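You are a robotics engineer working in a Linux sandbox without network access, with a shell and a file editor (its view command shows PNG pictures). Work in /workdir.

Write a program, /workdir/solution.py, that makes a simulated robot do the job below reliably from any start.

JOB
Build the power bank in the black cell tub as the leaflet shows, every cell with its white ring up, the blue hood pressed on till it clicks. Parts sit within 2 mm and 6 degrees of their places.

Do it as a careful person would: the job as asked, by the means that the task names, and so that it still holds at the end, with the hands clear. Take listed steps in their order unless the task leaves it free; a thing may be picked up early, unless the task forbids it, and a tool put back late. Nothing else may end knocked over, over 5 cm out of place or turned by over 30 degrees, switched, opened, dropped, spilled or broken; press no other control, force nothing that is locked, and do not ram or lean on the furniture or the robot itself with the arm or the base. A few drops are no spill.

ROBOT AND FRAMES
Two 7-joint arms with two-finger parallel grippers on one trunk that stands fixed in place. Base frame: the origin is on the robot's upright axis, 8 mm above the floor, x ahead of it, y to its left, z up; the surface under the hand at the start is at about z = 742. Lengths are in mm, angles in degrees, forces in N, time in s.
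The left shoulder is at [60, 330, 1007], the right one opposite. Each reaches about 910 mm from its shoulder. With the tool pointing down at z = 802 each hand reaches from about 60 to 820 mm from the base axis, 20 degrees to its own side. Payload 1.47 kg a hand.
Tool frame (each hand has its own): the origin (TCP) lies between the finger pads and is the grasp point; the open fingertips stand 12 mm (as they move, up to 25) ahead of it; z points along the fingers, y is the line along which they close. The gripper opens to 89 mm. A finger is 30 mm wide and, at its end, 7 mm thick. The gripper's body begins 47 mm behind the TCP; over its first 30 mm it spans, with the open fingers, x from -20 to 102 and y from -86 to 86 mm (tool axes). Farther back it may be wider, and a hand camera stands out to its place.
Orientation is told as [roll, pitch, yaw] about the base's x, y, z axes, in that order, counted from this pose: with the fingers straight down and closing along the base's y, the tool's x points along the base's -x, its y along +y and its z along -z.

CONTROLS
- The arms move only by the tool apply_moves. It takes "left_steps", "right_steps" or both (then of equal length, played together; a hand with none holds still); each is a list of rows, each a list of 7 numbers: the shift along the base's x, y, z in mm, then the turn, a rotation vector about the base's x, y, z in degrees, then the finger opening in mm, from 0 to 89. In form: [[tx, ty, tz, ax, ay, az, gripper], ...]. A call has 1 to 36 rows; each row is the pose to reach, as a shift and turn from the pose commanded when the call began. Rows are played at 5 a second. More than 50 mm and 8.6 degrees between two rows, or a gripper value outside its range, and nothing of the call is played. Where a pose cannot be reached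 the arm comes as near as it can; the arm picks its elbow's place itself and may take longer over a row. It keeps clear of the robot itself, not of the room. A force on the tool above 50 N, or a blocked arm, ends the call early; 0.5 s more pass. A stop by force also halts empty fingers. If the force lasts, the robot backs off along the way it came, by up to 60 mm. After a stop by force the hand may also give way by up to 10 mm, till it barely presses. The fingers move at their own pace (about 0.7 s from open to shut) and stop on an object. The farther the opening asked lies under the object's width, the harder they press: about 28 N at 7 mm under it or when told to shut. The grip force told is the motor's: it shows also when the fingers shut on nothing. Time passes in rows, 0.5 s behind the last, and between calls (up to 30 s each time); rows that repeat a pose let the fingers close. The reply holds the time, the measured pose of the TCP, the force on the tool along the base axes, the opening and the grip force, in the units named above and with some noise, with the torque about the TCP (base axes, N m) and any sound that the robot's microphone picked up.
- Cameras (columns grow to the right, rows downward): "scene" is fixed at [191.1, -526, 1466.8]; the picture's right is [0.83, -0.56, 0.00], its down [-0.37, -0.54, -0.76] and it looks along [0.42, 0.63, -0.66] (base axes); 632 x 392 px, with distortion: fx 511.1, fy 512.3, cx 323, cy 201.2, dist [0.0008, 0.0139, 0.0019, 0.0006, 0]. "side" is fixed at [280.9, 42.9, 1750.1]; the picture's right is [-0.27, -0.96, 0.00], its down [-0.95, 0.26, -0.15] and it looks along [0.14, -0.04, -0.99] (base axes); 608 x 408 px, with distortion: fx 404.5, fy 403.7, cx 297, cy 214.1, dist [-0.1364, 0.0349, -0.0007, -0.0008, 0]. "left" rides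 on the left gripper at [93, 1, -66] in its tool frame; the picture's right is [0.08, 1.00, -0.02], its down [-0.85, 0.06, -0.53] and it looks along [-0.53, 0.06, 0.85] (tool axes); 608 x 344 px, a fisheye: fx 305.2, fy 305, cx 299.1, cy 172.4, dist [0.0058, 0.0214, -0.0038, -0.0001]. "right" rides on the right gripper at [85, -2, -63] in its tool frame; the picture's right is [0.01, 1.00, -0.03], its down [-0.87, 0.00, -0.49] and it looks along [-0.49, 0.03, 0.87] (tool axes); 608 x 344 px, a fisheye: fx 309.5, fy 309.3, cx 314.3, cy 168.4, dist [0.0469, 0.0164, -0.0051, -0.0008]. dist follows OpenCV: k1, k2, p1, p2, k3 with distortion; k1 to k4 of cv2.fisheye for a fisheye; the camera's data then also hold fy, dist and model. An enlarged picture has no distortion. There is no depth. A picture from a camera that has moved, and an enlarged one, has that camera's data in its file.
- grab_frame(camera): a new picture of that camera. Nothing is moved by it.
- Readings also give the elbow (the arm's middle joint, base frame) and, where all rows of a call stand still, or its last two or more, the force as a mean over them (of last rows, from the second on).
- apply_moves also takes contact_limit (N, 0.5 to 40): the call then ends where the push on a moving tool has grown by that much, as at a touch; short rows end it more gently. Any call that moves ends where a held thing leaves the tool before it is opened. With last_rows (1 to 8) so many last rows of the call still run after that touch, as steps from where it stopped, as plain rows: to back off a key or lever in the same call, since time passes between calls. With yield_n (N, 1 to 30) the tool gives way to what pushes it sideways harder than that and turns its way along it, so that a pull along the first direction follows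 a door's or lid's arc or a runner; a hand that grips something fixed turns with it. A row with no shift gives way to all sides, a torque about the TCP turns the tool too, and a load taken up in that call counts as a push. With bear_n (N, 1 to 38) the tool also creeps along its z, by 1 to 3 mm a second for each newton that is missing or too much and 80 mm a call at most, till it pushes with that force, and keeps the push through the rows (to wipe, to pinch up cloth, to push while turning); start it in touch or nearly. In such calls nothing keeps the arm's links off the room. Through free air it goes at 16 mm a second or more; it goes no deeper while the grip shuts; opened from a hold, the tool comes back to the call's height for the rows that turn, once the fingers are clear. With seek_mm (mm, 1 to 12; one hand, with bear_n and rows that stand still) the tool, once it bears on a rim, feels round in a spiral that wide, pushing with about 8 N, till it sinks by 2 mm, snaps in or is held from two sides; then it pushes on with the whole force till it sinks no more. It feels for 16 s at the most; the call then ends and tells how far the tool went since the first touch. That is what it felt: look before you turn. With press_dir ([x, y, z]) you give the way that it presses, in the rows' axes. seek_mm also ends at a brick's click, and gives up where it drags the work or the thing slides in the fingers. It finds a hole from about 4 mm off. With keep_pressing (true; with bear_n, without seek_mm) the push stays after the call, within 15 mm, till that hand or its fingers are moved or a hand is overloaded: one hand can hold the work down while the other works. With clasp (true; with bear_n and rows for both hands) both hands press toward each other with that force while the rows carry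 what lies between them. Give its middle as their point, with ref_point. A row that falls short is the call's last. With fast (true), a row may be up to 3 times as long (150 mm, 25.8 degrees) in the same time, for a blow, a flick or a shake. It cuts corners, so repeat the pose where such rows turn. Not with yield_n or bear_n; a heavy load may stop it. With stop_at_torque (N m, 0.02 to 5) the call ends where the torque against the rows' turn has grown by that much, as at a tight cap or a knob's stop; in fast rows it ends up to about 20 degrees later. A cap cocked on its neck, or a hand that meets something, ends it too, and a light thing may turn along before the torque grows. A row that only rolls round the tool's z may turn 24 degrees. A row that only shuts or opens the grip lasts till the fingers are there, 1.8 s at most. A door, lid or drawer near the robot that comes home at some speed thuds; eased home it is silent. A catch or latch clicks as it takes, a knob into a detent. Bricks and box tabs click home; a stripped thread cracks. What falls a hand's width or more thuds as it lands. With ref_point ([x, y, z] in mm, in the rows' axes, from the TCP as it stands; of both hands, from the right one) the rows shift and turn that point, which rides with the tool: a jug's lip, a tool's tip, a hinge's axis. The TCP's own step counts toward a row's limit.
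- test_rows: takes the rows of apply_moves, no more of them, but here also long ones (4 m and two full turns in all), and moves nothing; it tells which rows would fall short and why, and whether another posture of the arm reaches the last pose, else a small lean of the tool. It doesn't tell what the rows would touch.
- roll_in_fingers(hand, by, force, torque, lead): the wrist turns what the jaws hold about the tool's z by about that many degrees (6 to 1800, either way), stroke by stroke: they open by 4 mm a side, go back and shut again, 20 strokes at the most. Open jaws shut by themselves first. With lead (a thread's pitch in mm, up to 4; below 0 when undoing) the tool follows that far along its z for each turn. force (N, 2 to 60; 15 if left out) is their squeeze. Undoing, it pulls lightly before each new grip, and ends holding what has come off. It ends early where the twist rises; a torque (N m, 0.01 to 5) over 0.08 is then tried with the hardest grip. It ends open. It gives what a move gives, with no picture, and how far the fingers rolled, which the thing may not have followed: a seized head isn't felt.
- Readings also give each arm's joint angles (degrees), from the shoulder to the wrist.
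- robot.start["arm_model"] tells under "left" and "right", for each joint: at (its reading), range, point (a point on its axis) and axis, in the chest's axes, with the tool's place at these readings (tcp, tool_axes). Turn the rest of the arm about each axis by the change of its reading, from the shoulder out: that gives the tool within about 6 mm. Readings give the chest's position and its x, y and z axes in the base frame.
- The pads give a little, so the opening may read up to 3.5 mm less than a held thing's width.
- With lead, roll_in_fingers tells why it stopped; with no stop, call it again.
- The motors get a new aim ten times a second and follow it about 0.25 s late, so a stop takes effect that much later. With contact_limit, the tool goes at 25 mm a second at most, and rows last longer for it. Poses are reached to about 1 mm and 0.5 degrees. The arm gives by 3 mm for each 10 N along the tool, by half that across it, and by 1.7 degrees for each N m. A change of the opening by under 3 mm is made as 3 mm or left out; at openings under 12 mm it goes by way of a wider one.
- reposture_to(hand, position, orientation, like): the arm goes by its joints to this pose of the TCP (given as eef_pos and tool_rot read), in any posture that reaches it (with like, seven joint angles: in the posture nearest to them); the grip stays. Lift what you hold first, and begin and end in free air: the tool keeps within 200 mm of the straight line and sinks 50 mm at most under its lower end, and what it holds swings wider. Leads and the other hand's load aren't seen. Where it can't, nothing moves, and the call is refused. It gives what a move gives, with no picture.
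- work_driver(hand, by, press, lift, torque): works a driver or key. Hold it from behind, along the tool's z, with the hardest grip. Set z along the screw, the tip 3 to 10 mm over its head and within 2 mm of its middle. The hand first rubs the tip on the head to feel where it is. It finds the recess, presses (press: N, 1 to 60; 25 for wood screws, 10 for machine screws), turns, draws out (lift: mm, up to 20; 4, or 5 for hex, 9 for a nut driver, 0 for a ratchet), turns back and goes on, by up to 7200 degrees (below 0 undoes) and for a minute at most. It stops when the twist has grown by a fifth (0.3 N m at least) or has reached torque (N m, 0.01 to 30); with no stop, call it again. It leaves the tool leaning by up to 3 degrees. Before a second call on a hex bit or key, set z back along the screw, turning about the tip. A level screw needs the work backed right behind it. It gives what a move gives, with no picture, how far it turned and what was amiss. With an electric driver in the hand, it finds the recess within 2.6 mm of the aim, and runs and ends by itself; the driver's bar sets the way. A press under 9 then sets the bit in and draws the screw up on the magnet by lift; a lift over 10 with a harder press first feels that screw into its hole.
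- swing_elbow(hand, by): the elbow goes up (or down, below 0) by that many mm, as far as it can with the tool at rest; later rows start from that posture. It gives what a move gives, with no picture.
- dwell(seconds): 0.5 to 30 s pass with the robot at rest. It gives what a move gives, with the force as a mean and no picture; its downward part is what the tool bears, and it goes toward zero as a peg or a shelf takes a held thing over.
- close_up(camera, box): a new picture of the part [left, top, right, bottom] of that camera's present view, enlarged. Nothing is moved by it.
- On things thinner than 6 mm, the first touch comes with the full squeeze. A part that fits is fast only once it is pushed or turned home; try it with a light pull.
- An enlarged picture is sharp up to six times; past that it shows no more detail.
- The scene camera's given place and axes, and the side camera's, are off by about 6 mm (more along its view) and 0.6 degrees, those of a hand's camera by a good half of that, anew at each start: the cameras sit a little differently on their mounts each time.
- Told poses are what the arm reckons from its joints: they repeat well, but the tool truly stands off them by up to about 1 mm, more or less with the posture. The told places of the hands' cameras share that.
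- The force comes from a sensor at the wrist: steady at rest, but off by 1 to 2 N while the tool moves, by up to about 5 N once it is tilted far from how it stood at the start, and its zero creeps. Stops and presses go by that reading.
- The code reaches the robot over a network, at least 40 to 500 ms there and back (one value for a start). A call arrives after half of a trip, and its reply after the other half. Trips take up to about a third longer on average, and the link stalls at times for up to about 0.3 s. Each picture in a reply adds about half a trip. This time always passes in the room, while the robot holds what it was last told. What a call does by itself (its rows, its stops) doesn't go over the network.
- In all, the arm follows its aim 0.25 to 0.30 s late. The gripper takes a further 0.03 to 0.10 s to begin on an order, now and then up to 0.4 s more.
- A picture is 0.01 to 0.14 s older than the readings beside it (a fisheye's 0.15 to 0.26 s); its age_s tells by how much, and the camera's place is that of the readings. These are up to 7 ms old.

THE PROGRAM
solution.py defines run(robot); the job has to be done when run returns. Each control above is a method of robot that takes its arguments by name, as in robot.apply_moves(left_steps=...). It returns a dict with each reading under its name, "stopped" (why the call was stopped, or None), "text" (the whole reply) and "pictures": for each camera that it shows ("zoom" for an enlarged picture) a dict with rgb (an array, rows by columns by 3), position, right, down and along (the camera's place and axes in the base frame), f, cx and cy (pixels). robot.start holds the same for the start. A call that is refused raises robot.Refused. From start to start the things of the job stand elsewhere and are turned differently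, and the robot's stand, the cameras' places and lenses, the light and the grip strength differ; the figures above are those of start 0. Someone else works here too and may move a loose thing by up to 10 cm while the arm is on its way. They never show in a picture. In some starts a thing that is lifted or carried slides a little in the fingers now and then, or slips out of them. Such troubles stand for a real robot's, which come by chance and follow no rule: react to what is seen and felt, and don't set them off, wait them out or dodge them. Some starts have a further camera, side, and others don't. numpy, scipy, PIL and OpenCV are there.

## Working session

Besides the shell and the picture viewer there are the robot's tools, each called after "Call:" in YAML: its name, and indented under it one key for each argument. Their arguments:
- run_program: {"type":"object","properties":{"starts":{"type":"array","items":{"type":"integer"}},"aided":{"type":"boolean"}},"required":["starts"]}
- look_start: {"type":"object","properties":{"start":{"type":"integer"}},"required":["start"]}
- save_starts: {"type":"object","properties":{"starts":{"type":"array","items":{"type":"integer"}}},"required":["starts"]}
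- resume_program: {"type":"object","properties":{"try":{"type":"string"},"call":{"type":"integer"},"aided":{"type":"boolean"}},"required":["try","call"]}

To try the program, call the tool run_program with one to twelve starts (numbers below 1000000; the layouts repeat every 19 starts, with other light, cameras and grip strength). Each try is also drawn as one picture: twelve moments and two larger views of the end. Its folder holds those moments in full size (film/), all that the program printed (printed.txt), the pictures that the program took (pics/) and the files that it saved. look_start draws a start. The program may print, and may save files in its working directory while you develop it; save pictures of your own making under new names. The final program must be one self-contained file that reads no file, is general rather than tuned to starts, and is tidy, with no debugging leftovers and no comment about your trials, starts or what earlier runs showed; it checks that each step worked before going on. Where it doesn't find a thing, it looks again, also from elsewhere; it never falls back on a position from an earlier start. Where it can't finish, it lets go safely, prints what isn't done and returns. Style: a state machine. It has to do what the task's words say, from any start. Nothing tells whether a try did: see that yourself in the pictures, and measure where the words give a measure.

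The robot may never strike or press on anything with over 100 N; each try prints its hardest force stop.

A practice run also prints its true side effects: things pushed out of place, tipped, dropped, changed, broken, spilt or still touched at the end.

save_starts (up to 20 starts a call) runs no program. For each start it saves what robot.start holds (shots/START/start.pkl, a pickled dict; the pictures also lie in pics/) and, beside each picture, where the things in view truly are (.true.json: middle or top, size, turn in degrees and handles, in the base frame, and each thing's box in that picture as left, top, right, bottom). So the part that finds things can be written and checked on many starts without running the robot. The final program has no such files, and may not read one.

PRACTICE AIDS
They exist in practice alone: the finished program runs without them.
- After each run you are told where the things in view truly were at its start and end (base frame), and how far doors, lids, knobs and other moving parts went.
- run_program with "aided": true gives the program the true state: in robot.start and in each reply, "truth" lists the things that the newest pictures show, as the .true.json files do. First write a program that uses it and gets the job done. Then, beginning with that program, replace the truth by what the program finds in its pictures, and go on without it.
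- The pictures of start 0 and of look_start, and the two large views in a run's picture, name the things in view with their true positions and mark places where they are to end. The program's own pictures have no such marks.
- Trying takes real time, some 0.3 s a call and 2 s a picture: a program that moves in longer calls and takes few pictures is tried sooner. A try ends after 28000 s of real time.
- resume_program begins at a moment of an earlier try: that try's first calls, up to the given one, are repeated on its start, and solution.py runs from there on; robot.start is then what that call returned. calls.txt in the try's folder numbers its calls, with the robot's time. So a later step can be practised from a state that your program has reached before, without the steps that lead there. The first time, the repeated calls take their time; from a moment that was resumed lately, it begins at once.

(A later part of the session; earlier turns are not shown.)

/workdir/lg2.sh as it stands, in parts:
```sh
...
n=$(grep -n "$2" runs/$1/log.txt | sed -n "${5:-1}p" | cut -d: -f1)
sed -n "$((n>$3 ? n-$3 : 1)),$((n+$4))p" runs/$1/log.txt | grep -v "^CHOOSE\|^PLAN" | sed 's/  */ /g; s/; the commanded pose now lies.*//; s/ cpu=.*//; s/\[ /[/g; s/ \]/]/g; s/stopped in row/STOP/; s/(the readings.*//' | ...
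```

```bash
cd /workdir && cat src/50_bench.py
```

```text
# ---------------------------------------------------------------- what is where

TOLD_TABLE = 742.0
LEAFLET_LEAN, LEAFLET_WIDTH, LEAFLET_LENGTH = 34.0, 450.0, 350.0
SPIN = {"cell": 12, "button": 12, "frame": 2, "gauge": 2, "tub": 2, "board": 1, "hood": 1}
HUES = {"cell": ["green"], "button": ["orange"], "frame": ["bright"], "gauge": ["striped", "bright"], "tub": ["dark"],
        "board": ["green", "olive"], "hood": ["blue"]}
UPRIGHT, ON_FRONT, ON_BACK, ON_HEAD = (turn(X * a) for a in (0, 90, -90, 180))
ON_RIGHT, ON_LEFT = turn(Y * 90), turn(Y * -90)
FACES = {"cell": [UPRIGHT, ON_RIGHT, ON_HEAD], "button": [UPRIGHT, ON_RIGHT, turn(Y * 116), ON_HEAD], "tub": [UPRIGHT],
         "board": [UPRIGHT, turn(X * 162), turn(X * -117)], "gauge": [UPRIGHT, ON_FRONT, ON_HEAD],
         "frame": [UPRIGHT, ON_HEAD], "hood": [UPRIGHT, ON_FRONT, ON_BACK, ON_RIGHT, ON_LEFT, ON_HEAD]}
FLAT, LEVEL, ASKEW = (4, 4, 0.05, 0.1, 0.1, 3), (4, 4, 3, 0.1, 0.1, 5), (4, 4, 3, 15, 15, 8)
FAR_REACHES = (4.0, 3.0, 2.0, 1.0, 0.5)
STAND_HEIGHT = {"cell": 3, "frame": 6, "board": 12, "gauge": 12, "button": 12}
FAIR_FIT, GOOD_FIT, SURE_FIT = 0.45, 0.6, {"gauge": 0.87, "button": 0.85, "hood": 0.7, "frame": 0.52}


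def leaning_faces(kind):
    """The ways in which a part may lean against something, with one edge down."""
    axes = [Y] if SPIN[kind] > 2 else [X, Y] if SPIN[kind] == 2 else [X, Y, -X, -Y]
    return [turn(axis * angle) for axis in axes for angle in range(18, 180, 18)]


def rack_grid(tops):
    """Fits the rack's three by two sockets to the cells: its middle, its step as x + iy, and which cells are in sockets."""
    points = tops[:, 0] + 1j * tops[:, 1]
    grid = np.array([x + 1j * y for x in (-1, 0, 1) for y in (-0.5, 0.5)])
    trials = [np.abs(points[:, None] - a - (grid - socket) * (b - a))
              for a, b in itertools.permutations(points, 2) if abs(abs(b - a) - RACK_PITCH) < 10 for socket in grid[:4]]
    if not trials:
        return 0j, 0j, np.zeros(len(tops), bool)
    gaps = min(trials, key=lambda gaps: np.minimum(gaps.min(1), 4).sum())
    socketed = gaps.min(1) < 4
    terms = np.c_[np.ones(len(tops)), grid[gaps.argmin(1)]]
    return (*np.linalg.lstsq(terms[socketed], points[socketed], rcond=None)[0], socketed)


def evidence(fit):
    """Ranks fits: the edges found count for one and those missed against it; in doubt a thing stands upright."""
    if fit.score <= 0.4:
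        return fit.score - 0.4
    return (fit.score - 0.4) * fit.seen * (1.1 if fit.pose[2, 2] > 0.9 else 1.0)


def best_fit(fits):
    return max([NO_FIT, *fits], key=evidence)


def locate(view, shape, place, radius, spread=LEVEL):
    """The shape's pose in one view, given that it lies within that radius of the place."""
    guesses = [pose(place[:3, 3], turn(Z * yaw) @ place[:3, :3]) for yaw in (0, -4, 4)]
    return best_fit(fit_pose([view], shape, guess, spread) for guess in [place, *search(view, shape, guesses, radius, 2)])


def or_askew(views, shape, fit):
    """That fit, or a clearly better one in which the shape leans."""
    if fit.pose is None or fit.score > 0.9:
        return fit
    leaning = fit_pose(views, shape, fit.pose, ASKEW, FAR_REACHES)
    return leaning if leaning.score * min(1, leaning.seen / fit.seen) > fit.score + 0.1 else fit


def from_two_sides(views, shape, places):
    """One pose from those that fit the single views, which leave its distance open."""
    points = [apply(place, shape.middle) for place in places]
    across = [1.0005 * np.eye(3) - np.outer(*[unit(point - view.eye)] * 2) for view, point in zip(views, points)]
    meeting = np.linalg.solve(sum(across), sum(a @ point for a, point in zip(across, points)))
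    if max(length(a @ (meeting - point)) for a, point in zip(across, points)) > 2.5:
        return NO_FIT
    return or_askew(views, shape, fit_pose(views, shape, shifted(places[0], meeting - points[0]), LEVEL))


def by_its_ends(views, thing, fit):
    """Cells and the hood have one outline either way round: gives that fit, or a reversed one whose marks match better."""
    if thing.kind not in ("cell", "hood") or fit.pose is None:
        return fit
    middle = thing.shape.middle
    others = [fit_pose(views, thing.shape, fit.pose @ pose(middle, turn(180 * axis)) @ pose(-middle), LEVEL)
              for axis in ([X] if thing.kind == "cell" else [X, Y, Z])]
    return max([fit, *others], key=lambda other: other.score - (0.03 if thing.kind == "cell" else 0.1) * (other is not fit))


def levelled(shape, place, within=2.0):
    """The pose, set square on a face if it is that near to it."""
    axis = max([*place[:3, :3].T, *-place[:3, :3].T], key=lambda axis: axis[2])
    if angle_between(axis, Z) > within:
        return place
    axes = turn(swing(axis, Z)) @ place[:3, :3]
    return pose(apply(place, shape.middle) - axes @ shape.middle, axes)


class Thing:
    def __init__(self, kind, shape, place=None):
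        self.kind, self.shape, self.pose = kind, shape, place
        self.hues, self.spin = HUES[kind], SPIN[kind]
        self.held, self.examined, self.fumbles = False, place is not None, 0
        self.lost_at, self.mistaken_at = [], []

    def forget(self):
        self.lost_at.append(self.middle)
        self.pose, self.held, self.examined = None, False, False

    @property
    def middle(self):
        return apply(self.pose, self.shape.middle)

    @property
    def top(self):
        return apply(self.pose, Z * self.shape.height)

    @property
    def corners(self):
        return apply(self.pose, self.shape.corners)


class Bench:
    """The arms, and all that they have found out about the table and the things on it."""

    def __init__(self, robot):
        self.arms = [Arm(robot, name) for name in HANDS]
        self.table, self.scale = TOLD_TABLE, 1.0
        self.things, self.stands, self.leaflet, self.outline = [], {}, [], []
        self.working, self.ready = None, []

    @property
    def high(self):
        return self.table + 200

    @property
    def lost(self):
        return [thing for thing in self.things if thing.pose is None]

    def shape(self, kind):
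        return Shape([(kind, (0, 0, 0))], self.scale)

    def others(self, *but):
        return [thing for thing in self.things if thing.pose is not None and not thing.held and thing not in but]

    def blinds(self, *but):
        return [blind for thing in self.others(*but) for blind in thing.shape.blinds(thing.pose)]

    def obstacles(self, *but):
        top = box([-500, -2000, self.table - 100], [2000, 2000, self.table])
        things = [b for thing in self.others(*but) for b in thing.shape.boxes(thing.pose)]
        return np.array([top, *self.leaflet, *itertools.chain(*self.stands.values()), *things])

    def another_cell(self, thing, place):
        """Tells whether a cell that seems to be in that place is one that is known already."""
        middle = apply(place, thing.shape.middle)
        return thing.kind == "cell" and any((prism.normals @ apply(inverse(where), middle) < prism.offsets + 5).all()
                                            for prism, where in self.blinds(thing) if prism.hue == "green")

    def park(self, arm):
        arm.travel(arm.facing([230, 590 * arm.side, self.table + 250], 60), self.high, settle=0)

    def use(self, arm):
        """Clears the work area for that arm."""
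        if self.working is not arm:
            self.park(next(other for other in self.arms if other is not arm))
            self.working = arm
        return arm

    def vantages(self, arms):
        """Takes the arms to one high viewpoint after another."""
        for x, y in ((400, 80), (500, 140), (320, 10), (390, 220)):
            for arm in sorted(arms, key=lambda arm: arm is not self.working):
                axes = turn(Z * arm.side * y / 10) @ turn(Y * 12) @ DOWN
                try:
                    self.use(arm).travel(pose([x, y * arm.side, self.table + 320], axes), self.high)
                except Blocked:
                    continue
                yield arm

    def find_rack(self):
        """The rough places of the cells' tops."""
        level = self.table + RACK_FLOOR + CELL_LENGTH * self.scale
        for arm in self.vantages(self.arms):
            for point in clearest_patches([Plan(arm.look(), level - 25)], "green", 130, arm.tool[:3, 3], 3):
                view = arm.close_up(point, 260)
                tops = white_rings(view, view.on_level(view.project(point), level)[0])[:6]
                if rack_grid(tops)[2].sum() >= 4:
                    return tops
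        raise Stuck("the cells weren't found")

    def calibrate(self, arm, marks):
        """Finds how the hand's camera truly sits from things seen in many poses, and corrects their places."""
        self.use(arm)
        tops, sightings = np.array([mark.top for mark in marks]), []
        middle = tops.mean(0)
        size = max(2 * length(mark.top - middle) + mark.shape.size + 25 for mark in marks)
        inward = unit((arm.shoulder - middle) * [1, 1, 0])
        for roll, above, aside, lean in ((60, 190, 0, 0), (60, 100, 0, 0), (60, 110, 45, 0), (100, 130, 0, 20),
                                         (100, 130, 0, -20), (150, 100, 0, 0), (240, 100, 0, 0), (240, 110, -45, 0),
                                         (240, 190, 0, 0)):
            wish = arm.facing(middle, roll) @ pose(axes=turn(Y * lean)) @ pose([0, aside, -above])
            wish[2, 3] += max(0, self.table + 45 - middle[2])
            targets = [shifted(wish, inward * by) for by in (0, 35, 70, 105)]
            target = next((target for target in targets if arm.strain(target) < 2), None)
            if target is None:
                continue
            arm.travel(target, self.table + 150 if sightings else self.high)
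            view = arm.close_up(middle, size)
            for index, mark in enumerate(marks):
                fit = locate(view, mark.shape, mark.pose, 16, (9, 9, 9, 0.1, 0.1, 5))
                if fit.score > 0.7:
                    sightings.append((view, index, view.project(apply(fit.pose, Z * mark.shape.height))))

        def mount(x):
            return arm.told_mount @ pose(x[:3], turn(x[3:6]))

        def misses(x):
            camera, gaps = mount(x), [x[:3] / 40, x[3:6] / 2.5]
            for view, index, pixel in sightings:
                view.camera = view.tool @ camera
                gaps.append((view.project(x[6:].reshape(-1, 3)[index]) - pixel) / view.pixels_per_mm(middle))
            return np.concatenate(gaps)

        solution = least_squares(misses, np.r_[np.zeros(6), tops.ravel()], loss="soft_l1", f_scale=0.3)
        solution = least_squares(misses, solution.x, loss="cauchy", f_scale=0.5)
        agreeing = np.linalg.norm(solution.fun[6:].reshape(-1, 2), axis=1) < 0.8
        if agreeing.sum() < max(4.6 * len(marks), 0.75 * len(sightings)):
            return False
        arm.mount = mount(solution.x)
        for mark, top in zip(marks, solution.x[6:].reshape(-1, 3)):
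            mark.pose = shifted(mark.pose, top - mark.top)
        return True

    def feel_height(self, arm, mark, point):
        """Touches a point on a thing's top, which settles the camera's place along the fingers; gives the correction."""
        along = heading(mark.pose[:3, 0])
        touch = min((pose(point + Z * tip_reach(0), turn(Z * (along + yaw)) @ DOWN) for yaw in range(0, 360, 90)),
                    key=lambda p: arm.strain(p) + length(turn_vector(p @ inverse(arm.tool))) / 200)
        if np.isinf(arm.strain(touch)):
            return 0.0
        arm.opening, felt = 0.0, 0.0
        arm.travel(shifted(touch, 25 * Z), self.table + 140)
        fit = fit_pose([arm.close_up(point, mark.shape.size + 15)], mark.shape, mark.pose, LEVEL)
        if fit.score > 0.5 and not arm.line(shifted(touch, 5 * Z), stride=5, settle=2, contact_limit=5):
            if arm.line(shifted(touch, -4 * Z), stride=0.6, contact_limit=3):
                arm.pause()
                felt = float(np.clip(arm.tool[2, 3] - touch[2, 3], -2.5, 2.5))
        arm.line(shifted(touch, 50 * Z))
        arm.opening = OPEN
        arm.mount = shifted(arm.mount, -felt * Z)
        return felt

    def measure_rack(self, tops):
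        """The cells' pitch gives the size of the kit, and their tops the height of the table."""
        middle, step, socketed = rack_grid(tops)
        self.scale = abs(step) / RACK_PITCH
        self.table = tops[socketed, 2].mean() - CELL_LENGTH * self.scale - RACK_FLOOR
        rack = pose([middle.real, middle.imag, self.table], turn(Z * np.angle(step, deg=True)))
        pitch, half = abs(step), 13.5 * self.scale
        self.stands["rack"] = [box([-pitch - 29, -pitch / 2 - 25, 0], [pitch + 28, pitch / 2 + 24, 5], rack)] + [
            box([x - half, y - half, 0], [x + half, y + half, 20], rack)
            for x in (-pitch, 0, pitch) for y in (-pitch / 2, pitch / 2)]
        shape = self.shape("cell")
        self.things = [Thing("cell", shape, pose(top - Z * CELL_LENGTH * self.scale)) for top in tops]

    def note_rest(self, board, gauge, button):
        """Notes the plate, ribs and posts that these parts lie on as obstacles."""
        middle, along = (gauge.middle + button.middle) / 2, np.cross(gauge.middle - button.middle, Z)
        rest = pose([*middle[:2], self.table], turn(Z * heading(along * (along @ (middle - board.middle)))))
        spans = [([-145, -56, 0], [27, 56, 5])] + [([-68, 17 * side, 0], [-36, 25 * side, 12]) for side in (-1, 1)]
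        for part, half in ((gauge, 10.5), (button, 5.5)):
            y = apply(inverse(rest), part.middle)[1]
            spans.append(([-5, y - half, 0], [5, y + half, 12]))
        self.stands["rest"] = [box(low, high, rest) for low, high in spans]

    def find_leaflet(self):
        """Notes the leaflet as an obstacle."""
        for arm in self.vantages(self.arms):
            foot = Plan(arm.look(), self.table).leaflet_foot()
            if foot is not None:
                axes = turn(Z * (heading(foot[1] - foot[0]) - 90)) @ turn(Y * LEAFLET_LEAN)
                half = LEAFLET_WIDTH - min(length(foot[1] - foot[0]), LEAFLET_WIDTH) / 2
                self.leaflet = [box([0, -half, -100], [250, half, LEAFLET_LENGTH], pose([*np.mean(foot, 0), self.table], axes))]
                self.outline += list(foot)
                return

    def sightings(self, thing, view, point, radius, level, leaning=False):
        """How the thing fits the picture round the point, resting near that level on any of its faces or leaning."""
        guesses = []
        for face in leaning_faces(thing.kind) if leaning else FACES[thing.kind]:
            circle = 360 if abs(face[2, 2]) < 0.99 else 360 // thing.spin if thing.spin <= 2 else 1
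            height = apply(thing.shape.resting(0, 0, level, face), thing.shape.middle)[2]
            x, y, _ = view.on_level(view.project(point), height)[0]
            group = [thing.shape.resting(x, y, level, turn(Z * yaw) @ face) for yaw in range(0, circle, 10 if leaning else 5)]
            guesses += search(view, thing.shape, group, radius, 2 if leaning else 3)
        freedom = ((4, 4, 12, 15, 15, 8), FAR_REACHES) if leaning else ((4, 4, 5, 0.1, 0.1, 6),)
        fits = [fit_pose([view], thing.shape, guess, *freedom) for guess in guesses]
        return [fit for fit in fits if fit.pose is not None and not self.another_cell(thing, fit.pose)]

    def likely_places(self, thing, views, near, thorough):
        """Where the views show the clearest patches of the thing's hues; those near the given point count more."""
        known = [other.corners for other in self.others(thing) if not thorough or other.kind == thing.kind]
        plans = [Plan(view, self.table + min(thing.shape.height / 2 + 8, 30), known, self.leaflet) for view in views]
        places = [clearest_patches(plans, hue, min(thing.shape.size * 0.8, 75), near, 5) for hue in thing.hues]
        return [point for rank in itertools.zip_longest(*places) for point in rank if point is not None]

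    def spot(self, thing, arm, views, near, thorough):
        """Looks closer at the likeliest places; gives the thing's pose, or None."""
        def credible(fit):
            solid = [b for other in self.others(thing) if other.shape.size > 75 for b in other.shape.boxes(other.pose)]
            if fit.score < SURE_FIT.get(thing.kind, GOOD_FIT) or fit.hidden > 0.45 or fit.seen < min(90, 2 * thing.shape.size) * (1 - fit.hidden):
                return False
            if sum(length((apply(fit.pose, thing.shape.middle) - place)[:2]) < 30 for place in thing.mistaken_at) > 1:
                return False
            return fit.score > 0.7 or not solid or box_gaps(thing.shape.boxes(fit.pose), solid).min() > -4

        radius, fits = 9 + thing.shape.size / 4, []
        for rank, point in enumerate(self.likely_places(thing, views, near, thorough)):
            view = arm.close_up(point, thing.shape.size + 2 * radius).behind(self.blinds(thing))
            ways = [(STAND_HEIGHT.get(thing.kind, 0), False)] + [(30, False), (65, False)] * thorough
            for level, leaning in ways + [(5, True)] * (thorough and rank < 2 and thing.kind != "tub"):
                fit = best_fit(self.sightings(thing, view, point, radius, self.table + level, leaning))
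                fit = or_askew([view], thing.shape, fit) if fit.score > 0.3 else fit
                fits += [fit] if credible(fit) else []
                if best_fit(fits).score > 0.72:
                    return best_fit(fits).pose
        return best_fit(fits).pose

    def find(self, arms, near=None):
        """Looks for the lost things from above, from one viewpoint after another, till all are found."""
        for count, arm in enumerate(self.vantages(arms) if self.lost else ()):
            views = [arm.look()] + [arm.close_up([x, y, self.table], 270) for x in (350, 590) for y in (-240, 0, 240)]
            for thing in self.lost:
                near = [near, *thing.lost_at][-1]
                thing.pose = self.spot(thing, arm, views, near, count + len(thing.lost_at) >= 2)
                near = near if thing.pose is None else (near + thing.middle) / 2
            if not self.lost:
                break

    def gone(self, thing, *apart_from):
        """Tells whether the working hand's camera shows the thing's place without it."""
        view = self.working.close_up(thing.middle, thing.shape.size + 30).behind(self.blinds(thing, *apart_from))
        fit = locate(view, thing.shape, thing.pose, 4)
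        return fit.score < 0.4 and fit.hidden < 0.6

    def review(self, arms):
        """Finds the lost things, then checks that the others are where they were and finds those that aren't."""
        known = [thing for thing in self.others() if thing.kind != "tub"]
        self.find(arms)
        moved = [thing for thing in known if self.gone(thing)]
        for thing in moved:
            thing.forget()
        if moved:
            self.find(arms)

    def overlook(self, thing, arms):
        """A view of the thing from right above."""
        ways = [(arm, pose([*thing.middle[:2], self.high], turn(Z * yaw) @ DOWN) @ pose([-70, 0, 0]))
                for arm in arms for yaw in range(0, 360, 30)]
        arm, tool = min(ways, key=lambda way: way[0].strain(way[1]) + (way[0] is not self.working)
                        + length(turn_vector(way[1] @ inverse(way[0].tool))) / 400)
        self.use(arm).travel(tool, self.high)
        return arm.close_up(thing.middle, thing.shape.size + 45).behind(self.blinds(thing))

    def examine(self, thing):
        """Looks at a thing from above and from toward one end, which shows on which face it lies; tells if it is there."""
        def drawback(arm, tool):
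            stands = [tool @ pose([out, 0, 0]) for out in outs]
            cramped = min(box_gaps(arm.boxes(stand, OPEN), self.obstacles()).min() for stand in stands) < 15
            eye = apply(stands[1], arm.mount[:3, 3])
            hidden = any(prism.pierce(apply(inverse(place), eye), apply(inverse(place), [thing.middle]), 8)[0] < 1
                         for prism, place in self.blinds(thing))
            end_on, aside = abs(tool[:3, 0] @ thing.pose[:3, 2]), length(tool[:3, 3] - over)
            return sum(map(arm.strain, stands)) + 0.3 * (arm is not self.working) + 9 * cramped + 2 * hidden \
                + (aside / 100) ** 2 - 4 * end_on

        outs = (-45, 45) if abs(thing.pose[2, 2]) > 0.7 else (-35, 70)
        over = [*thing.middle[:2], max(self.table + 135, thing.middle[2] + 100)]
        arm, tool = min(((arm, pose(over, turn(Z * yaw) @ DOWN) @ pose([0, aside, 0])) for arm in self.ready
                         for yaw in range(0, 360, 30) for aside in (0, -50, 50, -110, 110)), key=lambda way: drawback(*way))
        views, fits = [], []
        self.use(arm).opening = OPEN
        for out in outs:
            arm.travel(tool @ pose([out, 0, 0]), over[2] if views else self.high)
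            views.append(arm.close_up(thing.middle, thing.shape.size + 45).behind(self.blinds(thing)))
        for leaning in (False, True):
            for view, other in (views, views[::-1]):
                seen = self.sightings(thing, view, thing.middle, 20, max(thing.corners[:, 2].min(), self.table), leaning)
                seen = sorted(seen, key=evidence)[-5:] + [locate(view, thing.shape, thing.pose, 20, ASKEW)]
                for first in (fit for fit in seen if fit.score > 0.25):
                    second = locate(other, thing.shape, first.pose, 24, ASKEW if leaning else LEVEL)
                    if second.score > 0.2:
                        fits.append(from_two_sides([view, other], thing.shape, [first.pose, second.pose]))
            if best_fit(fits).score > 0.75 and np.abs(best_fit(fits).pose[2, :3]).max() > 0.94:
                break
        fit = by_its_ends(views, thing, best_fit(fits))
        thing.examined = fit.score > FAIR_FIT and not self.another_cell(thing, fit.pose)
        if thing.examined:
            thing.pose = levelled(thing.shape, fit.pose)
        else:
            thing.mistaken_at.append(thing.middle)
        return thing.examined

    def survey(self):
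        """Calibrates the hands' cameras and finds everything."""
        rings = [Thing("cell", self.shape("ring"), pose(top)) for top in self.find_rack()]
        near, ready = np.mean([ring.top for ring in rings], 0), []
        for arm in sorted(self.arms, key=lambda arm: length(arm.shoulder - near)):
            if self.calibrate(arm, rings):
                tops = np.array([ring.top for ring in rings])
                self.measure_rack(tops)
                for ring in rings:
                    ring.shape = self.shape("ring")
                ring = min(itertools.compress(rings, rack_grid(tops)[2]), key=lambda ring: abs(length(ring.top - arm.shoulder) - 500))
                self.measure_rack(tops + Z * self.feel_height(arm, ring, ring.top))
                ready.append(arm)
        if not ready:
            raise Blocked("no hand camera could be calibrated")
        self.find_leaflet()
        parts = [Thing(kind, self.shape(kind)) for kind in ("hood", "tub", "frame", "board", "button", "gauge")]
        self.things += [Thing("cell", self.shape("cell")) for _ in POCKETS[len(rings):]] + parts
        self.find(self.arms, near)
        if self.lost:
            raise Stuck("not found: " + ", ".join(thing.kind for thing in self.lost))
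        frame, board, button, gauge = parts[2:]
        for arm in self.arms:
            if arm not in ready and self.calibrate(arm, parts[2:]):
                self.feel_height(arm, frame, apply(frame.pose, Z * FRAME_PLATE * self.scale))
                ready.append(arm)
        self.ready = ready
        self.note_rest(board, gauge, button)
        self.outline += [thing.middle[:2] for thing in self.things]
```

```bash
cd /workdir && cat src/30_vision.py
```

```text
# ---------------------------------------------------------------- pictures and model fitting

def hue_value(hue, rgb):
    """How much a colour is of the given hue; a clear edge makes a step of about 1."""
    r, g, b = rgb[..., 0], rgb[..., 1], rgb[..., 2]
    total = r + g + b + 24
    if hue in ("bright", "dark"):
        return np.log(total) * (4.0 if hue == "bright" else -5.0)
    if hue in ("green", "white"):
        return (g - r) / total * (12.0 if hue == "green" else -10.0)
    if hue == "black":
        return -3.0 * np.log(g + 8)
    if hue == "hole":
        return -3.0 * np.log(np.maximum(b - r, 0) + 12)
    if hue == "olive":
        return (g - b - 1.4 * np.abs(r - 0.94 * g)) / total * 14.0
    return (b - r if hue == "blue" else r - g) / total * 8.0


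class View:
    """A picture with its camera's pose. Blinds are (prism, pose) pairs that may hide what is looked for."""

    def __init__(self, picture, camera, blinds=()):
        self.picture, self.camera, self.blinds = picture, camera, list(blinds)
        self.rgb = picture["rgb"].astype(np.float32)
        self.f = picture["f"]
        self.focal = np.array([self.f, picture.get("fy", self.f)])
        self.centre = np.array([picture["cx"], picture["cy"]])
        self.fisheye = np.array(picture["dist"], float) if picture.get("model") == "fisheye" else None
        self.extent = np.array(self.rgb.shape[1::-1])

    @property
    def eye(self):
        return self.camera[:3, 3]

    def behind(self, blinds):
        twin = copy.copy(self)
        twin.blinds = self.blinds + blinds
        return twin

    def project(self, points):
        q = (np.asarray(points, float) - self.eye) @ self.camera[:3, :3]
        if self.fisheye is None:
            return q[..., :2] / np.maximum(q[..., 2:], 1e-3) * self.focal + self.centre
        off = np.maximum(np.linalg.norm(q[..., :2], axis=-1, keepdims=True), 1e-9)
        a = np.minimum(np.arctan2(off, q[..., 2:]), 1.4)
        bent = a * (1 + sum(k * a ** (2 * i + 2) for i, k in enumerate(self.fisheye)))
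        return q[..., :2] / off * bent * self.focal + self.centre

    def rays(self, pixels):
        flat = (np.asarray(pixels, float).reshape(-1, 2) - self.centre) / self.focal
        if self.fisheye is not None:
            flat = cv2.fisheye.undistortPoints(flat[:, None], np.eye(3), self.fisheye)[:, 0]
        return unit(np.c_[flat, np.ones(len(flat))]) @ self.camera[:3, :3].T

    def on_level(self, pixels, z):
        rays = self.rays(pixels)
        return self.eye + rays * ((z - self.eye[2]) / np.minimum(rays[:, 2:], -1e-3))

    def shows(self, pixels, border=3):
        return ((pixels >= border) & (pixels < self.extent - 1 - border)).all(-1)

    def pixels_per_mm(self, point):
        reach = point - self.eye
        return self.f / (reach @ self.camera[:3, 2] if self.fisheye is None else length(reach))

    def sample(self, pixels, image=None):
        pixels = pixels.astype(np.float32)
        return cv2.remap(self.rgb if image is None else image, pixels[..., 0], pixels[..., 1],
                         cv2.INTER_LINEAR, borderMode=cv2.BORDER_REPLICATE)


Edges = namedtuple("Edges", "points pixels normals hues hidden")


def walk(view, loop, spacing):
    """Evenly spaced points of a closed convex line, with its outward normals in the picture."""
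    loop = np.r_[loop, loop[:1]]
    flat = view.project(loop)
    steps = np.diff(flat, axis=0)
    run = np.r_[0, np.cumsum(np.linalg.norm(steps, axis=1) + 1e-9)]
    count = int(np.clip(run[-1] / spacing, 8, 240))
    at = (np.arange(count) + 0.5) * run[-1] / count
    side = np.searchsorted(run, at) - 1
    share = ((at - run[side]) / (run[side + 1] - run[side]))[:, None]
    normals = unit(steps[side] @ [[0, 1], [-1, 0]])
    normals *= np.sign(((flat[side] - flat.mean(0)) * normals).sum())
    return loop[side] * (1 - share) + loop[side + 1] * share, normals


def visible_edges(view, shape, place, count=60):
    """Points on the outlines and marks of a shape that the view should show."""
    spacing = max(2.5, shape.size * view.pixels_per_mm(apply(place, shape.middle)) / count)
    back = inverse(place)
    eye = apply(back, view.eye)
    figures = []
    for index, prism in enumerate(shape.prisms):
        if prism.hue and prism.facing * eye[2] >= 0:
            corners = apply(place, prism.corners)
            hull = cv2.convexHull(view.project(corners).astype(np.float32), returnPoints=False)[:, 0]
            figures.append((*walk(view, corners[hull], spacing), prism.hue, index))
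    for index, (hue, loop, facing, _) in enumerate(shape.marks, len(shape.prisms)):
        if unit(eye - loop[0])[2] * facing > 0.2:
            figures.append((*walk(view, apply(place, loop), spacing), hue, index))
    points, normals = (np.concatenate([figure[i] for figure in figures]) for i in (0, 1))
    hues, owner = (np.concatenate([[figure[i]] * len(figure[0]) for figure in figures]) for i in (2, 3))
    pixels, local = view.project(points), apply(back, points)
    near = 1 - 1.2 / np.linalg.norm(points - view.eye, axis=1)
    seen = np.ones(len(points), bool)
    for index, prism in enumerate(shape.prisms):
        enter = prism.pierce(eye, local)
        its_marks = [i for i, mark in enumerate(shape.marks, len(shape.prisms)) if index in mark[3]]
        inside = (local @ prism.normals.T < prism.offsets + 0.2).all(1) & np.isin(owner, its_marks)
        merges = (hues == prism.hue) & (owner < len(shape.prisms)) & np.isfinite(enter)
        seen &= (owner == index) | ~((enter < near) & ~inside | merges)
        sunk = inside & (local[:, 2] < prism.offsets[-2] - 5) & (eye[2] > local[:, 2])
        if sunk.any():
            mouth = eye + (local[sunk] - eye) * np.minimum(enter[sunk], 1)[:, None]
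            middles = np.array([shape.marks[i - len(shape.prisms)][1].mean(0) for i in owner[sunk]])
            seen[sunk] &= np.abs(mouth - middles)[:, :2].max(1) < 8
    facing = seen.sum()
    seen &= view.shows(pixels)
    for prism, where in view.blinds:
        back = inverse(where)
        seen &= prism.pierce(apply(back, view.eye), apply(back, points), 0.5) > 1
    return Edges(points[seen], pixels[seen], normals[seen], hues[seen], facing - seen.sum())


def match_edges(view, edges, reach):
    """For each model edge point: how many pixels outward the picture has that edge, and how clear it is."""
    step = max(0.5, reach / 20)
    along = np.arange(-np.ceil(reach / step) - 6, np.ceil(reach / step) + 7) * step
    lines = edges.pixels[:, None] + edges.normals[:, None] * along[:, None]
    aside = edges.normals[:, None] @ [[0, 1], [-1, 0]]
    profile = np.mean([view.sample(lines + aside * k) for k in (-2, -1, 0, 1, 2)], 0)
    slope = np.linalg.norm(ndimage.gaussian_filter1d(profile, 1.6, axis=1, order=1), axis=2)
    profile = ndimage.uniform_filter1d(profile, 3, axis=1)
    value = np.zeros(slope.shape)
    for hue in set(edges.hues):
        value[edges.hues == hue] = hue_value(hue, profile[edges.hues == hue])
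    contrast = value[:, :-10] - value[:, 10:]
    before, here, after, along = slope[:, 4:-6], slope[:, 5:-5], slope[:, 6:-4], along[5:-5]
    peak = here >= ndimage.maximum_filter1d(slope, 7, axis=1)[:, 5:-5]
    merit = np.where(peak, np.tanh(contrast), 0) * np.exp(-0.5 * (along / reach) ** 2)
    best = np.arange(len(merit)), merit.argmax(1)
    fine = 0.5 * (after[best] - before[best]) / np.maximum(2 * here[best] - before[best] - after[best], 1e-6)
    clear = np.clip((contrast[best] - 0.25) / 0.5, 0, 1) * peak[best]
    return along[best[1]] + np.clip(fine, -1, 1) * step, clear


Fit = namedtuple("Fit", "pose score seen hidden")
NO_FIT = Fit(None, 0.0, 0, 1)


def fit_pose(views, shape, guess, spread, reaches=(2.0, 1.0, 0.5), axes=np.eye(3), start=None):
    """Moves a shape till its edges lie on those of the pictures.

    spread tells how far the guess may be off: three shifts and three turns, in the given axes.
    The shape's size and the glare round its edges are fitted along with the pose.
    The score is the share of the expected edges that were found.
    """
    place = (guess if start is None else start).copy()
    prior = np.r_[1 / np.asarray(spread, float), 2.0, 2.0, 1.2]
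    bloom, fit = np.zeros(3), NO_FIT
    for reach in (*reaches, reaches[-1]):
        middle = apply(place, shape.middle)
        rows, gaps, weights, units, hidden = [], [], [], [], 0
        for view in views:
            edges = visible_edges(view, shape, place)
            hidden += edges.hidden
            if len(edges.points) < 8:
                continue
            per_mm = view.pixels_per_mm(middle)
            gap, clear = match_edges(view, edges, max(2.5, reach * per_mm))
            moved = np.stack([view.project(edges.points + 0.1 * axis) - edges.pixels for axis in (X, Y, Z)], 1)
            shift = 10 * (moved * edges.normals[:, None]).sum(2)
            lighter = np.isin(edges.hues, ("bright", "white")) * 1.0 - np.isin(edges.hues, ("dark", "black"))
            coloured = np.isin(edges.hues, ("green", "blue", "orange"))
            lever = edges.points - middle
            rows.append(np.c_[shift @ axes, np.radians(np.cross(lever, shift)) @ axes, lighter, coloured,
                              (lever * shift).sum(1) / 100])
            gaps.append(gap)
            weights.append(clear)
            units.append(np.full(len(gap), max(per_mm, 4.0)))
        if not rows:
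            return NO_FIT
        rows, gaps, weights, units = map(np.concatenate, (rows, gaps, weights, units))
        gaps = gaps - rows[:, 6:] @ bloom
        state = np.r_[(middle - apply(guess, shape.middle)) @ axes, turn_vector(place @ inverse(guess)) @ axes, bloom]
        change, trust = np.zeros(9), 40 * len(views) / len(gaps) / (0.25 + (0.04 * units) ** 2)
        for tolerance in np.geomspace(reach, max(reach / 5, 0.12), 6):
            w = trust * weights / (1 + ((gaps - rows @ change) / (tolerance * units)) ** 2) ** 2
            change = np.linalg.solve(rows.T @ (rows * w[:, None]) + np.diag(prior ** 2),
                                     rows.T @ (gaps * w) - state * prior ** 2)
        spin = turn(axes @ change[3:6])
        place = pose(middle + axes @ change[:3] + spin @ (place[:3, 3] - middle), spin @ place[:3, :3])
        bloom += change[6:]
        found = (weights > 0.2) & (np.abs(gaps - rows @ change) < 0.35 * units)
        fit = Fit(place, float(found.mean()), len(gaps), hidden / (hidden + len(gaps)))
    return fit


def search(view, shape, guesses, radius, keep=3):
    """Slides each guess over the picture, up to radius away on its level; gives the best few poses."""
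    grain = float(np.clip(shape.size / 45, 0.6, 1.6))
    per_mm = view.pixels_per_mm(guesses[0][:3, 3])
    shrink = min(1.0, 1.5 / (grain * per_mm))
    small = cv2.resize(view.rgb, None, fx=shrink, fy=shrink, interpolation=cv2.INTER_AREA)
    span = int(np.ceil(radius * per_mm * shrink))
    windows, results = {}, []
    for guess in guesses:
        edges = visible_edges(view, shape, guess, 24)
        if len(edges.points) < 12:
            continue
        total = 0
        for hue in set(edges.hues):
            if hue not in windows:
                value = np.pad(hue_value(hue, cv2.GaussianBlur(small, (0, 0), 0.6)), span + 4, mode="edge")
                windows[hue] = np.lib.stride_tricks.sliding_window_view(value, (2 * span + 1,) * 2)
            at, out = (edges.pixels[edges.hues == hue] + 0.5) * shrink + 3.5, edges.normals[edges.hues == hue]
            inner, outer = np.rint(at - 1.3 * out).astype(int), np.rint(at + 1.1 * out).astype(int)
            step = windows[hue][inner[:, 1], inner[:, 0]] - windows[hue][outer[:, 1], outer[:, 0]]
            total = total + np.clip(step, -0.5, 1).sum(0)
        row, column = np.unravel_index(total.argmax(), total.shape)
        middle = apply(guess, shape.middle)
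        pixel = view.project(middle) + np.array([column - span, row - span]) / shrink
        results.append((total.max() / (len(edges.points) + 10), shifted(guess, view.on_level(pixel, middle[2])[0] - middle)))
    return [place for _, place in sorted(results, key=lambda result: -result[0])[:keep]]


class Plan:
    """A picture redrawn as a map of one level of the work area."""
    LOW, HIGH, GRAIN = np.array([160.0, -480.0]), np.array([960.0, 420.0]), 1.2

    def __init__(self, view, level, hidden=(), walls=()):
        reach = view.on_level(np.mgrid[0:1:3j, 0:1:3j].reshape(2, -1).T * view.extent, level)[:, :2]
        low, high = np.clip(reach.min(0), self.LOW, self.HIGH - 20), np.clip(reach.max(0), self.LOW + 20, self.HIGH)
        x, y = np.meshgrid(*(np.arange(a, b, self.GRAIN) for a, b in zip(low, high)), indexing="ij")
        self.points = np.dstack([x, y, np.full(x.shape, level)])
        pixels = view.project(self.points)
        mask = np.ones(view.rgb.shape[:2], np.uint8)
        for corners in [*hidden, *(apply(where, prism.corners) for prism, where in view.blinds)]:
            cv2.fillConvexPoly(mask, cv2.convexHull(np.rint(view.project(corners)).astype(np.int32)), 0)
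        self.rgb = view.sample(pixels)
        self.open = view.shows(pixels) & (view.sample(pixels, cv2.erode(mask, np.ones((5, 5)))) > 0)
        for wall in walls:
            self.open &= (self.points - wall[3]) @ wall[0] < -wall[4, 0] - 3

    def patches(self, hue, size):
        """The places where a patch of that hue and size stands out, each with how much it does."""
        rgb = cv2.GaussianBlur(self.rgb, (0, 0), 0.8)
        if hue == "striped":
            value = 8 * np.sqrt(np.abs(cv2.cornerMinEigenVal(np.log(self.rgb[..., 2] + 20), 9)))
        elif hue == "bright":
            value = np.log(rgb[..., 1:].min(2) + 8)
        elif hue == "dark":
            value = -np.log(cv2.erode(rgb, np.ones((5, 5))).max(2) + 8)
        elif hue == "green":
            value = np.clip(hue_value(hue, rgb), 1.0, 2.2) * np.clip(1 + 3 * hue_value(hue, rgb[..., ::-1]), 0, 1)
            value = np.maximum(value, 1.0)
        else:
            value = np.maximum(hue_value(hue, rgb), -0.3 if hue == "olive" else 1.3)
        cells = size / self.GRAIN
        window = np.ones((int(min(cells, 60) * 1.2) + 5,) * 2, np.uint8)
        peaks = cv2.morphologyEx(value, cv2.MORPH_TOPHAT, window) * self.open
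        peaks = cv2.GaussianBlur(peaks, (0, 0), cells / 4, borderType=cv2.BORDER_CONSTANT)
        rows, columns = np.nonzero((peaks >= ndimage.maximum_filter(peaks, int(cells))) & (peaks > 0.03))
        return zip(self.points[rows, columns], peaks[rows, columns])

    def leaflet_foot(self):
        """The two ends of the nearest long, straight edge that has white paper behind it, or None."""
        low, high = self.rgb.min(2), self.rgb.max(2)
        paper = (low > 0.55 * np.percentile(low[self.open], 98)) & (low > 0.68 * high) & self.open
        paper = cv2.morphologyEx(paper.astype(np.uint8), cv2.MORPH_CLOSE, np.ones((5, 5)))
        labels, _ = ndimage.label(paper)
        paper = (np.bincount(labels.ravel())[labels] * self.GRAIN ** 2 > 7000) & (labels > 0)
        first = paper.argmax(0)
        edge = self.points[first, np.arange(len(first)), :2][first * self.GRAIN > 300]
        best = edge[:0]
        for a in np.radians(np.arange(-35, 36)):
            depth = edge @ [np.cos(a), np.sin(a)]
            on_line = np.abs(depth[:, None] - depth) < 4
            if len(edge) and on_line.sum(1).max() > len(best):
                best = edge[on_line[on_line.sum(1).argmax()]]
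        return (best[0], best[-1]) if len(best) * self.GRAIN > 150 else None


def clearest_patches(plans, hue, size, near, count):
    """Where the plans show the clearest patches of that hue and size; those near the given point count more."""
    patches = [patch for plan in plans for patch in plan.patches(hue, size)]
    patches.sort(key=lambda patch: -patch[1] / (1 + (length((patch[0] - near)[:2]) / 220) ** 2))
    return spaced([point for point, _ in patches], size / 2.5, count)


def white_rings(view, middle, half=130, grain=0.6):
    """The white rings with a green rim on the level of that middle, the clearest first."""
    x, y = np.meshgrid(*[np.arange(-half, half, grain)] * 2)
    points = middle + np.dstack([x, y, 0 * x])
    rgb = cv2.GaussianBlur(view.sample(view.project(points)), (0, 0), 0.7)
    red, green = np.log(rgb[..., 0] + 8), hue_value("green", rgb)
    merit = np.zeros(red.shape)
    ways = [np.array([np.sin(a), np.cos(a)]) / grain for a in np.linspace(0, 2 * np.pi, 16, endpoint=False)]
    for radius in (5.6, 6.2, 6.8, 7.4, 8.0):
        total = 0
        for way in ways:
            inner, outer = (np.rint(way * (radius + off)).astype(int) for off in (-1.2, 1.0))
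            step = np.minimum(3 * (np.roll(red, inner, (0, 1)) - np.roll(red, outer, (0, 1))),
                              2 * (np.roll(green, outer, (0, 1)) - np.roll(green, inner, (0, 1))))
            total = total + np.clip(step, -1, 1) / len(ways)
        merit = np.maximum(merit, total)
    smooth = cv2.GaussianBlur(merit, (0, 0), 1.0)
    peaks = (smooth >= ndimage.maximum_filter(smooth, int(20 / grain))) & (merit > 0.75)
    return points[peaks][np.argsort(-smooth[peaks])]
```

```bash
cd /workdir && grep -n "stopped in row" runs/032_start27/log.txt | grep -v touch | cut -c1-260; echo; grep -n "stopped in row" runs/032_start30/log.txt | grep -v touch | cut -c1-260; echo;  grep -n "stopped in row" runs/032_start25/log.txt | grep -v touch | cut -c1-260
```

```text
529:     mv [ 0.96 -0.31  2.32] [-0.04  0.18 -0.07] F [-0.8 -0.1 -0.5] w 14.4 stops so far: 1, the hardest at 50 N stopped in row 1 (left hand): the force on the tool passed its limit at 50 N (the readings are from after the stop); 
530:Setback: stopped in row 1 (left hand): the force on the tool passed its limit at 50 N (the readings are from after the stop); the commanded pose is now the measured one
541:     mv [ 0.1 -0.7  1.5] [-0.21  0.08 -0.  ] F [-0.2  0.3 -0.2] w 9.3 stops so far: 2, the hardest at 58 N stopped in row 2 (right hand): the force on the tool passed its limit at 58 N (the readings are from after the stop); 
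542:Setback: stopped in row 2 (right hand): the force on the tool passed its limit at 58 N (the readings are from after the stop); the commanded pose is now the measured one
553:     mv [ 0.33 -0.97  4.7 ] [-0.1  -0.02 -0.11] F [-0.5  1.   1.6] w 0.0 stops so far: 3, the hardest at 58 N stopped in row 2 (left hand): the force on the tool passed its limit at 50 N (the readings are from after the stop); 
554:Setback: stopped in row 2 (left hand): the force on the tool passed its limit at 50 N (the readings are from after the stop); the commanded pose is now the measured one

462:     mv [0.3  0.3  1.73] [-0.09 -0.01  0.08] F [0.2 0.5 0.5] w 8.7 stops so far: 1, the hardest at 50 N stopped in row 2 (right hand): the force on the tool passed its limit at 50 N (the readings are from after the stop); 
463:Setback: stopped in row 2 (right hand): the force on the tool passed its limit at 50 N (the readings are from after the stop); the commanded pose is now the measured one

549:     mv [-0.48 -1.94 12.  ] [-0.23  0.1  -0.09] F [-1.7  1.5 -1.6] w 10.5 the left wrist leant on something, up to 39 N stops so far: 1 stopped in row 36 (left hand): the arm was blocked; 
550:Setback: stopped in row 36 (left hand): the arm was blocked; the commanded pose is now the measured one
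```

```bash
cd /workdir && sed -n 485,600p runs/032_start27/log.txt | sed 's/  */ /g; s/; the commanded pose now lies.*//; s/ cpu=.*//; s/\[ /[/g; s/ \]/]/g; s/stopped in row/STOP/; s/(the readings.*//' | cut -c1-190
```

```text
 v111 exa 1.00 231
 hyp 1.00 231 [486. -86. 765.] [0. -0. 1.]
 hyp 1.00 231 [486. -86. 765.] [0. -0. 1.]
 hyp 0.89 224 [486. -85. 760.] [-0.16 0.34 -0.92]
 hyp 0.89 224 [486. -85. 760.] [-0.16 0.34 -0.92]
 EXAMINED [486.3 -86.1 765.44] axis [0. -0. 1.] true-est [0.7 -0.9 1.6] tilt 0
PLAN button right t=1068
 left w10 final True [481. -80. 788.] lean [0. 0.] yaw 133 strain 0.0 [407. 40. 844.] lean [0. 0.] yaw 67 strain 0.0
APPROACH button left t=994
 v112 loc 1.00 113 [0.32 -0.52 1.31] [0.01 0.01 -2.23]
 v113 loc 1.00 120 [0.35 0.3 -0.04] [0.01 0.01 -1.12]
 joint 0.83 [486.91 -86.31 760.65] axis [0. -0. 1.] yaw 127.56
GRASP button left t=1091
 mv [0.37 -0.02 -0.15] [0.14 -0.15 -0.17] F [-0.4 1.1 -0.3] w 20.7 
 mv [-0.53 -0.12 0.05] [0.14 -0.15 -0.17] F [-0.4 1. -0.3] w 20.7 4 
 mv [-0.33 -0.09 0.24] [0.11 -0.12 -0.13] F [-0.4 1. -0.3] w 10.5 
 mv [0.07 0.28 -0.15] [0.14 -0.15 -0.17] F [-0.6 1.4 -0.3] w 10.5 
ALIGN button left t=1099
DROPPED button [443. 17. 882.] 0
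Setback: the button slipped out of the fingers
RECOVER button left t=1107
AUDIT button left t=1110
 done [0, 1, 2, 3, 4, 5, 6, 7, 8] lost ['button']
SEARCH button left t=1113
 v114 rec button[422. -23.] 0.99 97
 done [0, 1, 2, 3, 4, 5, 6, 7, 8] lost []
PLAN button left t=1124
EXAMINE button left t=1124
 v115 exa 0.80 258
 v116 exa 0.80 258
 hyp 0.80 258 [424. -24. 752.] [-0.88 0.48 0.]
 hyp 0.80 258 [424. -24. 752.] [-0.88 0.48 0.]
 hyp 0.80 258 [424. -24. 752.] [-0.88 0.48 0.]
 hyp 0.76 251 [424. -24. 753.] [-0.87 0.48 -0.09]
 EXAMINED [423.88 -23.75 752.32] axis [-0.88 0.48 0.] true-est [0.1 -0.2 0.7] tilt 90
PLAN button left t=1141
 left w12 rough final False [425. -23. 777.] lean [-0. -0.] yaw 135 strain 0.1 [571. -30. 777.] lean [-0. -0.] yaw 135 strain 0.0
APPROACH button left t=1141
 v117 loc 0.88 136 [-0.08 -0.01 -1.13] [0.02 0.02 0.18]
 v118 loc 0.71 125 [0.38 -0.23 1.6] [0. -0.01 -0.27]
 joint 0.80 [429.38 -26.86 752.78] axis [-0.88 0.48 0.] yaw 134.37
GRASP button left t=1161
 mv [0.05 0.32 0.27] [-0.07 0.21 0.14] F [-0.4 1.1 -0.1] w 22.8 
 mv [-0.05 -0.38 0.27] [-0.14 0.14 0.04] F [-0.4 0.9 0.1] w 22.8 4 
 mv [0.96 -0.31 2.32] [-0.04 0.18 -0.07] F [-0.8 -0.1 -0.5] w 14.4 stops so far: 1, the hardest at 50 N STOP 1 (left hand): the force on the tool passed its limit at 50 N 
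Setback: STOP 1 (left hand): the force on the tool passed its limit at 50 N 
RECOVER button left t=1167
PLAN button left t=1174
 right w11 rough final False [424. -24. 777.] lean [-0. -0.] yaw 150 strain 0.2 [570. -30. 777.] lean [0. -0.] yaw -120 strain 0.0
APPROACH button right t=1076
 v119 loc 0.79 134 [-3.41 -4.75 0.11] [0. 0.01 -16.07]
 v120 loc 0.68 126 [0.77 -0.47 0.56] [0. -0. -0.12]
 joint 0.71 [425.94 -31.42 752.48] axis [-0.7 0.71 -0.] yaw -36.12
GRASP button right t=1199
 mv [0.22 0.15 0.12] [0.13 -0.29 -0.08] F [-0.6 -0.1 -0.4] w 21.6 stops so far: 1, the hardest at 50 N
 mv [0.12 0.35 0.22] [-0.21 0.08 -0.18] F [-0.4 0.1 0.1] w 21.6 4 stops so far: 1, the hardest at 50 N STOP 6 (right hand): touch
 mv [0.1 -0.7 1.5] [-0.21 0.08 -0.] F [-0.2 0.3 -0.2] w 9.3 stops so far: 2, the hardest at 58 N STOP 2 (right hand): the force on the tool passed its limit at 58 N 
Setback: STOP 2 (right hand): the force on the tool passed its limit at 58 N 
RECOVER button right t=1205
PLAN button right t=1212
 left w15 rough final False [422. -28. 777.] lean [-0. 0.] yaw 90 strain 1.1 [571. -29. 777.] lean [-0. -0.] yaw 180 strain 0.0
APPROACH button left t=1186
 v121 loc 0.99 136 [-0.85 0.7 -1.75] [0.04 0.05 -1.87]
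 v122 loc 1.00 128 [0.59 -0.15 1.28] [-0. 0. -0.21]
 joint 0.78 [425.37 -31.45 752.85] axis [-0.68 0.74 0.] yaw 137.98
GRASP button left t=1238
 mv [0.19 -0.13 0.35] [0.09 -0.2 0.16] F [-0.1 1.1 -0.1] w 26.4 stops so far: 2, the hardest at 58 N
 mv [-0.21 0.17 0.25] [0. 0.1 -0.14] F [-0.2 1.1 0.] w 26.4 4 stops so far: 2, the hardest at 58 N
 mv [0.33 -0.97 4.7] [-0.1 -0.02 -0.11] F [-0.5 1. 1.6] w 0.0 stops so far: 3, the hardest at 58 N STOP 2 (left hand): the force on the tool passed its limit at 50 N 
Setback: STOP 2 (left hand): the force on the tool passed its limit at 50 N 
RECOVER button left t=1244
PLAN button left t=1251
 right w11 rough final False [420. -25. 777.] lean [14. 14.] yaw -45 strain 1.0 [568. -28. 777.] lean [14. 14.] yaw -45 strain 0.0
APPROACH button right t=1224
 v123 loc 0.96 135 [-8.09 -5.85 -1.5] [-0.03 -0.02 -9.57]
 v124 loc 1.00 133 [0.07 -0.4 -0.44] [-0.02 -0.01 -0.22]
 joint 1.00 [417.22 -37.38 751.69] axis [-0.54 0.84 -0.] yaw -65.78
GRASP button right t=1277
 mv [0.12 -0.23 -0.6] [0.08 0.06 -0.21] F [-0.8 0.1 -0.1] w 21.3 stops so far: 3, the hardest at 58 N
 mv [0.12 -0.23 0.5] [0.08 0.06 -0.21] F [-0.7 -0.1 0.9] w 21.3 4 stops so far: 3, the hardest at 58 N
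 mv [-0. -0.18 0.4] [0.07 0.05 -0.17] F [-0.7 0.2 0.2] w 10.5 stops so far: 3, the hardest at 58 N
 mv [0.52 0.27 -0.] [0.08 0.06 -0.11] F [-0.6 0.1 -0.4] w 10.5 stops so far: 3, the hardest at 58 N
SET_DOWN button right t=1286
 mv [-0.35 -0.07 -0.23] [0.02 0.13 -0.16] F [-0.7 -0.2 -0.6] w 10.5 stops so far: 3, the hardest at 58 N
 mv [-0.29 -0.44 -0.37] [0.07 0.07 -0.09] F [-0.6 0.1 0.1] w 10.5 stops so far: 3, the hardest at 58 N
 v125 hold 1.00 83 [-0.22 0.02 0.02] [-0.41 -0.8 1.23]
 hold [0.1 -0.3 0.1] [0.2 -0.9 -1.2] tilt 91 true-est [0.6 0.5 1.1] tilt 90
 mv [0.22 -0.05 -0.56] [0.09 -0.31 0.13] F [-0.6 0.1 0.] w 10.5 5 stops so far: 3, the hardest at 58 N
 mv [0.52 -0.05 2.24] [0.04 0.03 0.04] F [-0.8 -0.3 0.2] w 10.5 3 stops so far: 3, the hardest at 58 N STOP 9 (right hand): touch
 mv [0.1 0. 0.1] [0. -0. 0.1] F [-0.4 -0.2 0.2] w 15.3 stops so far: 3, the hardest at 58 N
 mv [0.25 -0.1 0.15] [0. 0. -0.05] F [-0.7 0. -0.4] w 15.3 stops so far: 3, the hardest at 58 N
PLAN button right t=1302
EXAMINE button right t=1302
 v126 exa 0.99 261
 v127 exa 0.99 261
 hyp 1.00 256 [570. -31. 752.] [-0.68 0.73 0.04]
 hyp 1.00 259 [570. -31. 752.] [-0.69 0.73 -0.]
 hyp 1.00 259 [570. -31. 752.] [-0.69 0.73 -0.]
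 hyp 1.00 259 [570. -31. 752.] [-0.69 0.73 -0.]
 EXAMINED [570.29 -30.55 752.06] axis [-0.69 0.73 -0.06] true-est [0.7 0.5 0.9] tilt 90
PLAN button right t=1313
 right w10 final False [563. -23. 772.] lean [-3. -2.] yaw -47 strain 0.0 [570. -44. 773.] lean [62. -0.] yaw -90 strain 0.3
APPROACH button right t=1313
 v128 loc 1.00 131 [0.27 -0.19 -0.29] [-0.01 -0. -0.32]
 v129 loc 1.00 126 [0.43 -0.29 -0.24] [0.03 0.03 0.04]
 joint 1.00 [574.61 -34.94 752.49] axis [-0.68 0.73 -0.06] yaw 132.89
GRASP button right t=1328
 mv [-0.03 -0.18 0.12] [0.07 0.11 -0.12] F [-0.3 -0.2 -0.3] w 21.9 stops so far: 3, the hardest at 58 N
 mv [0.37 0.22 1.22] [0.07 0.11 -0.12] F [-0.6 -0.1 0.2] w 21.9 4 stops so far: 3, the hardest at 58 N STOP 6 (right hand): touch
 mv [0. 0. 0.] [0. 0. -0.] F [-0.7 -0.3 -0.1] w 10.5 stops so far: 3, the hardest at 58 N
 mv [0.17 0.22 -0.48] [0.07 0.11 -0.12] F [-0.3 -0.3 -0.5] w 10.5 stops so far: 3, the hardest at 58 N
SET_DOWN button right t=1336
 mv [0.15 0.19 -0.2] [-0.12 -0.07 0.01] F [-1. 0.4 0.9] w 10.5 stops so far: 3, the hardest at 58 N
 v130 hold 0.97 78 [-0.24 0.48 0.] [2.22 0.07 -0.02]
 hold [0.2 -0.2 0.2] [0. 2.2 0.1] tilt 26 true-est [0.1 -0.4 1.5] tilt 25
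 mv [-0.26 -0.06 -0.67] [-0.01 -0.15 0.03] F [-0.9 0.3 0.4] w 10.5 5 stops so far: 3, the hardest at 58 N
```

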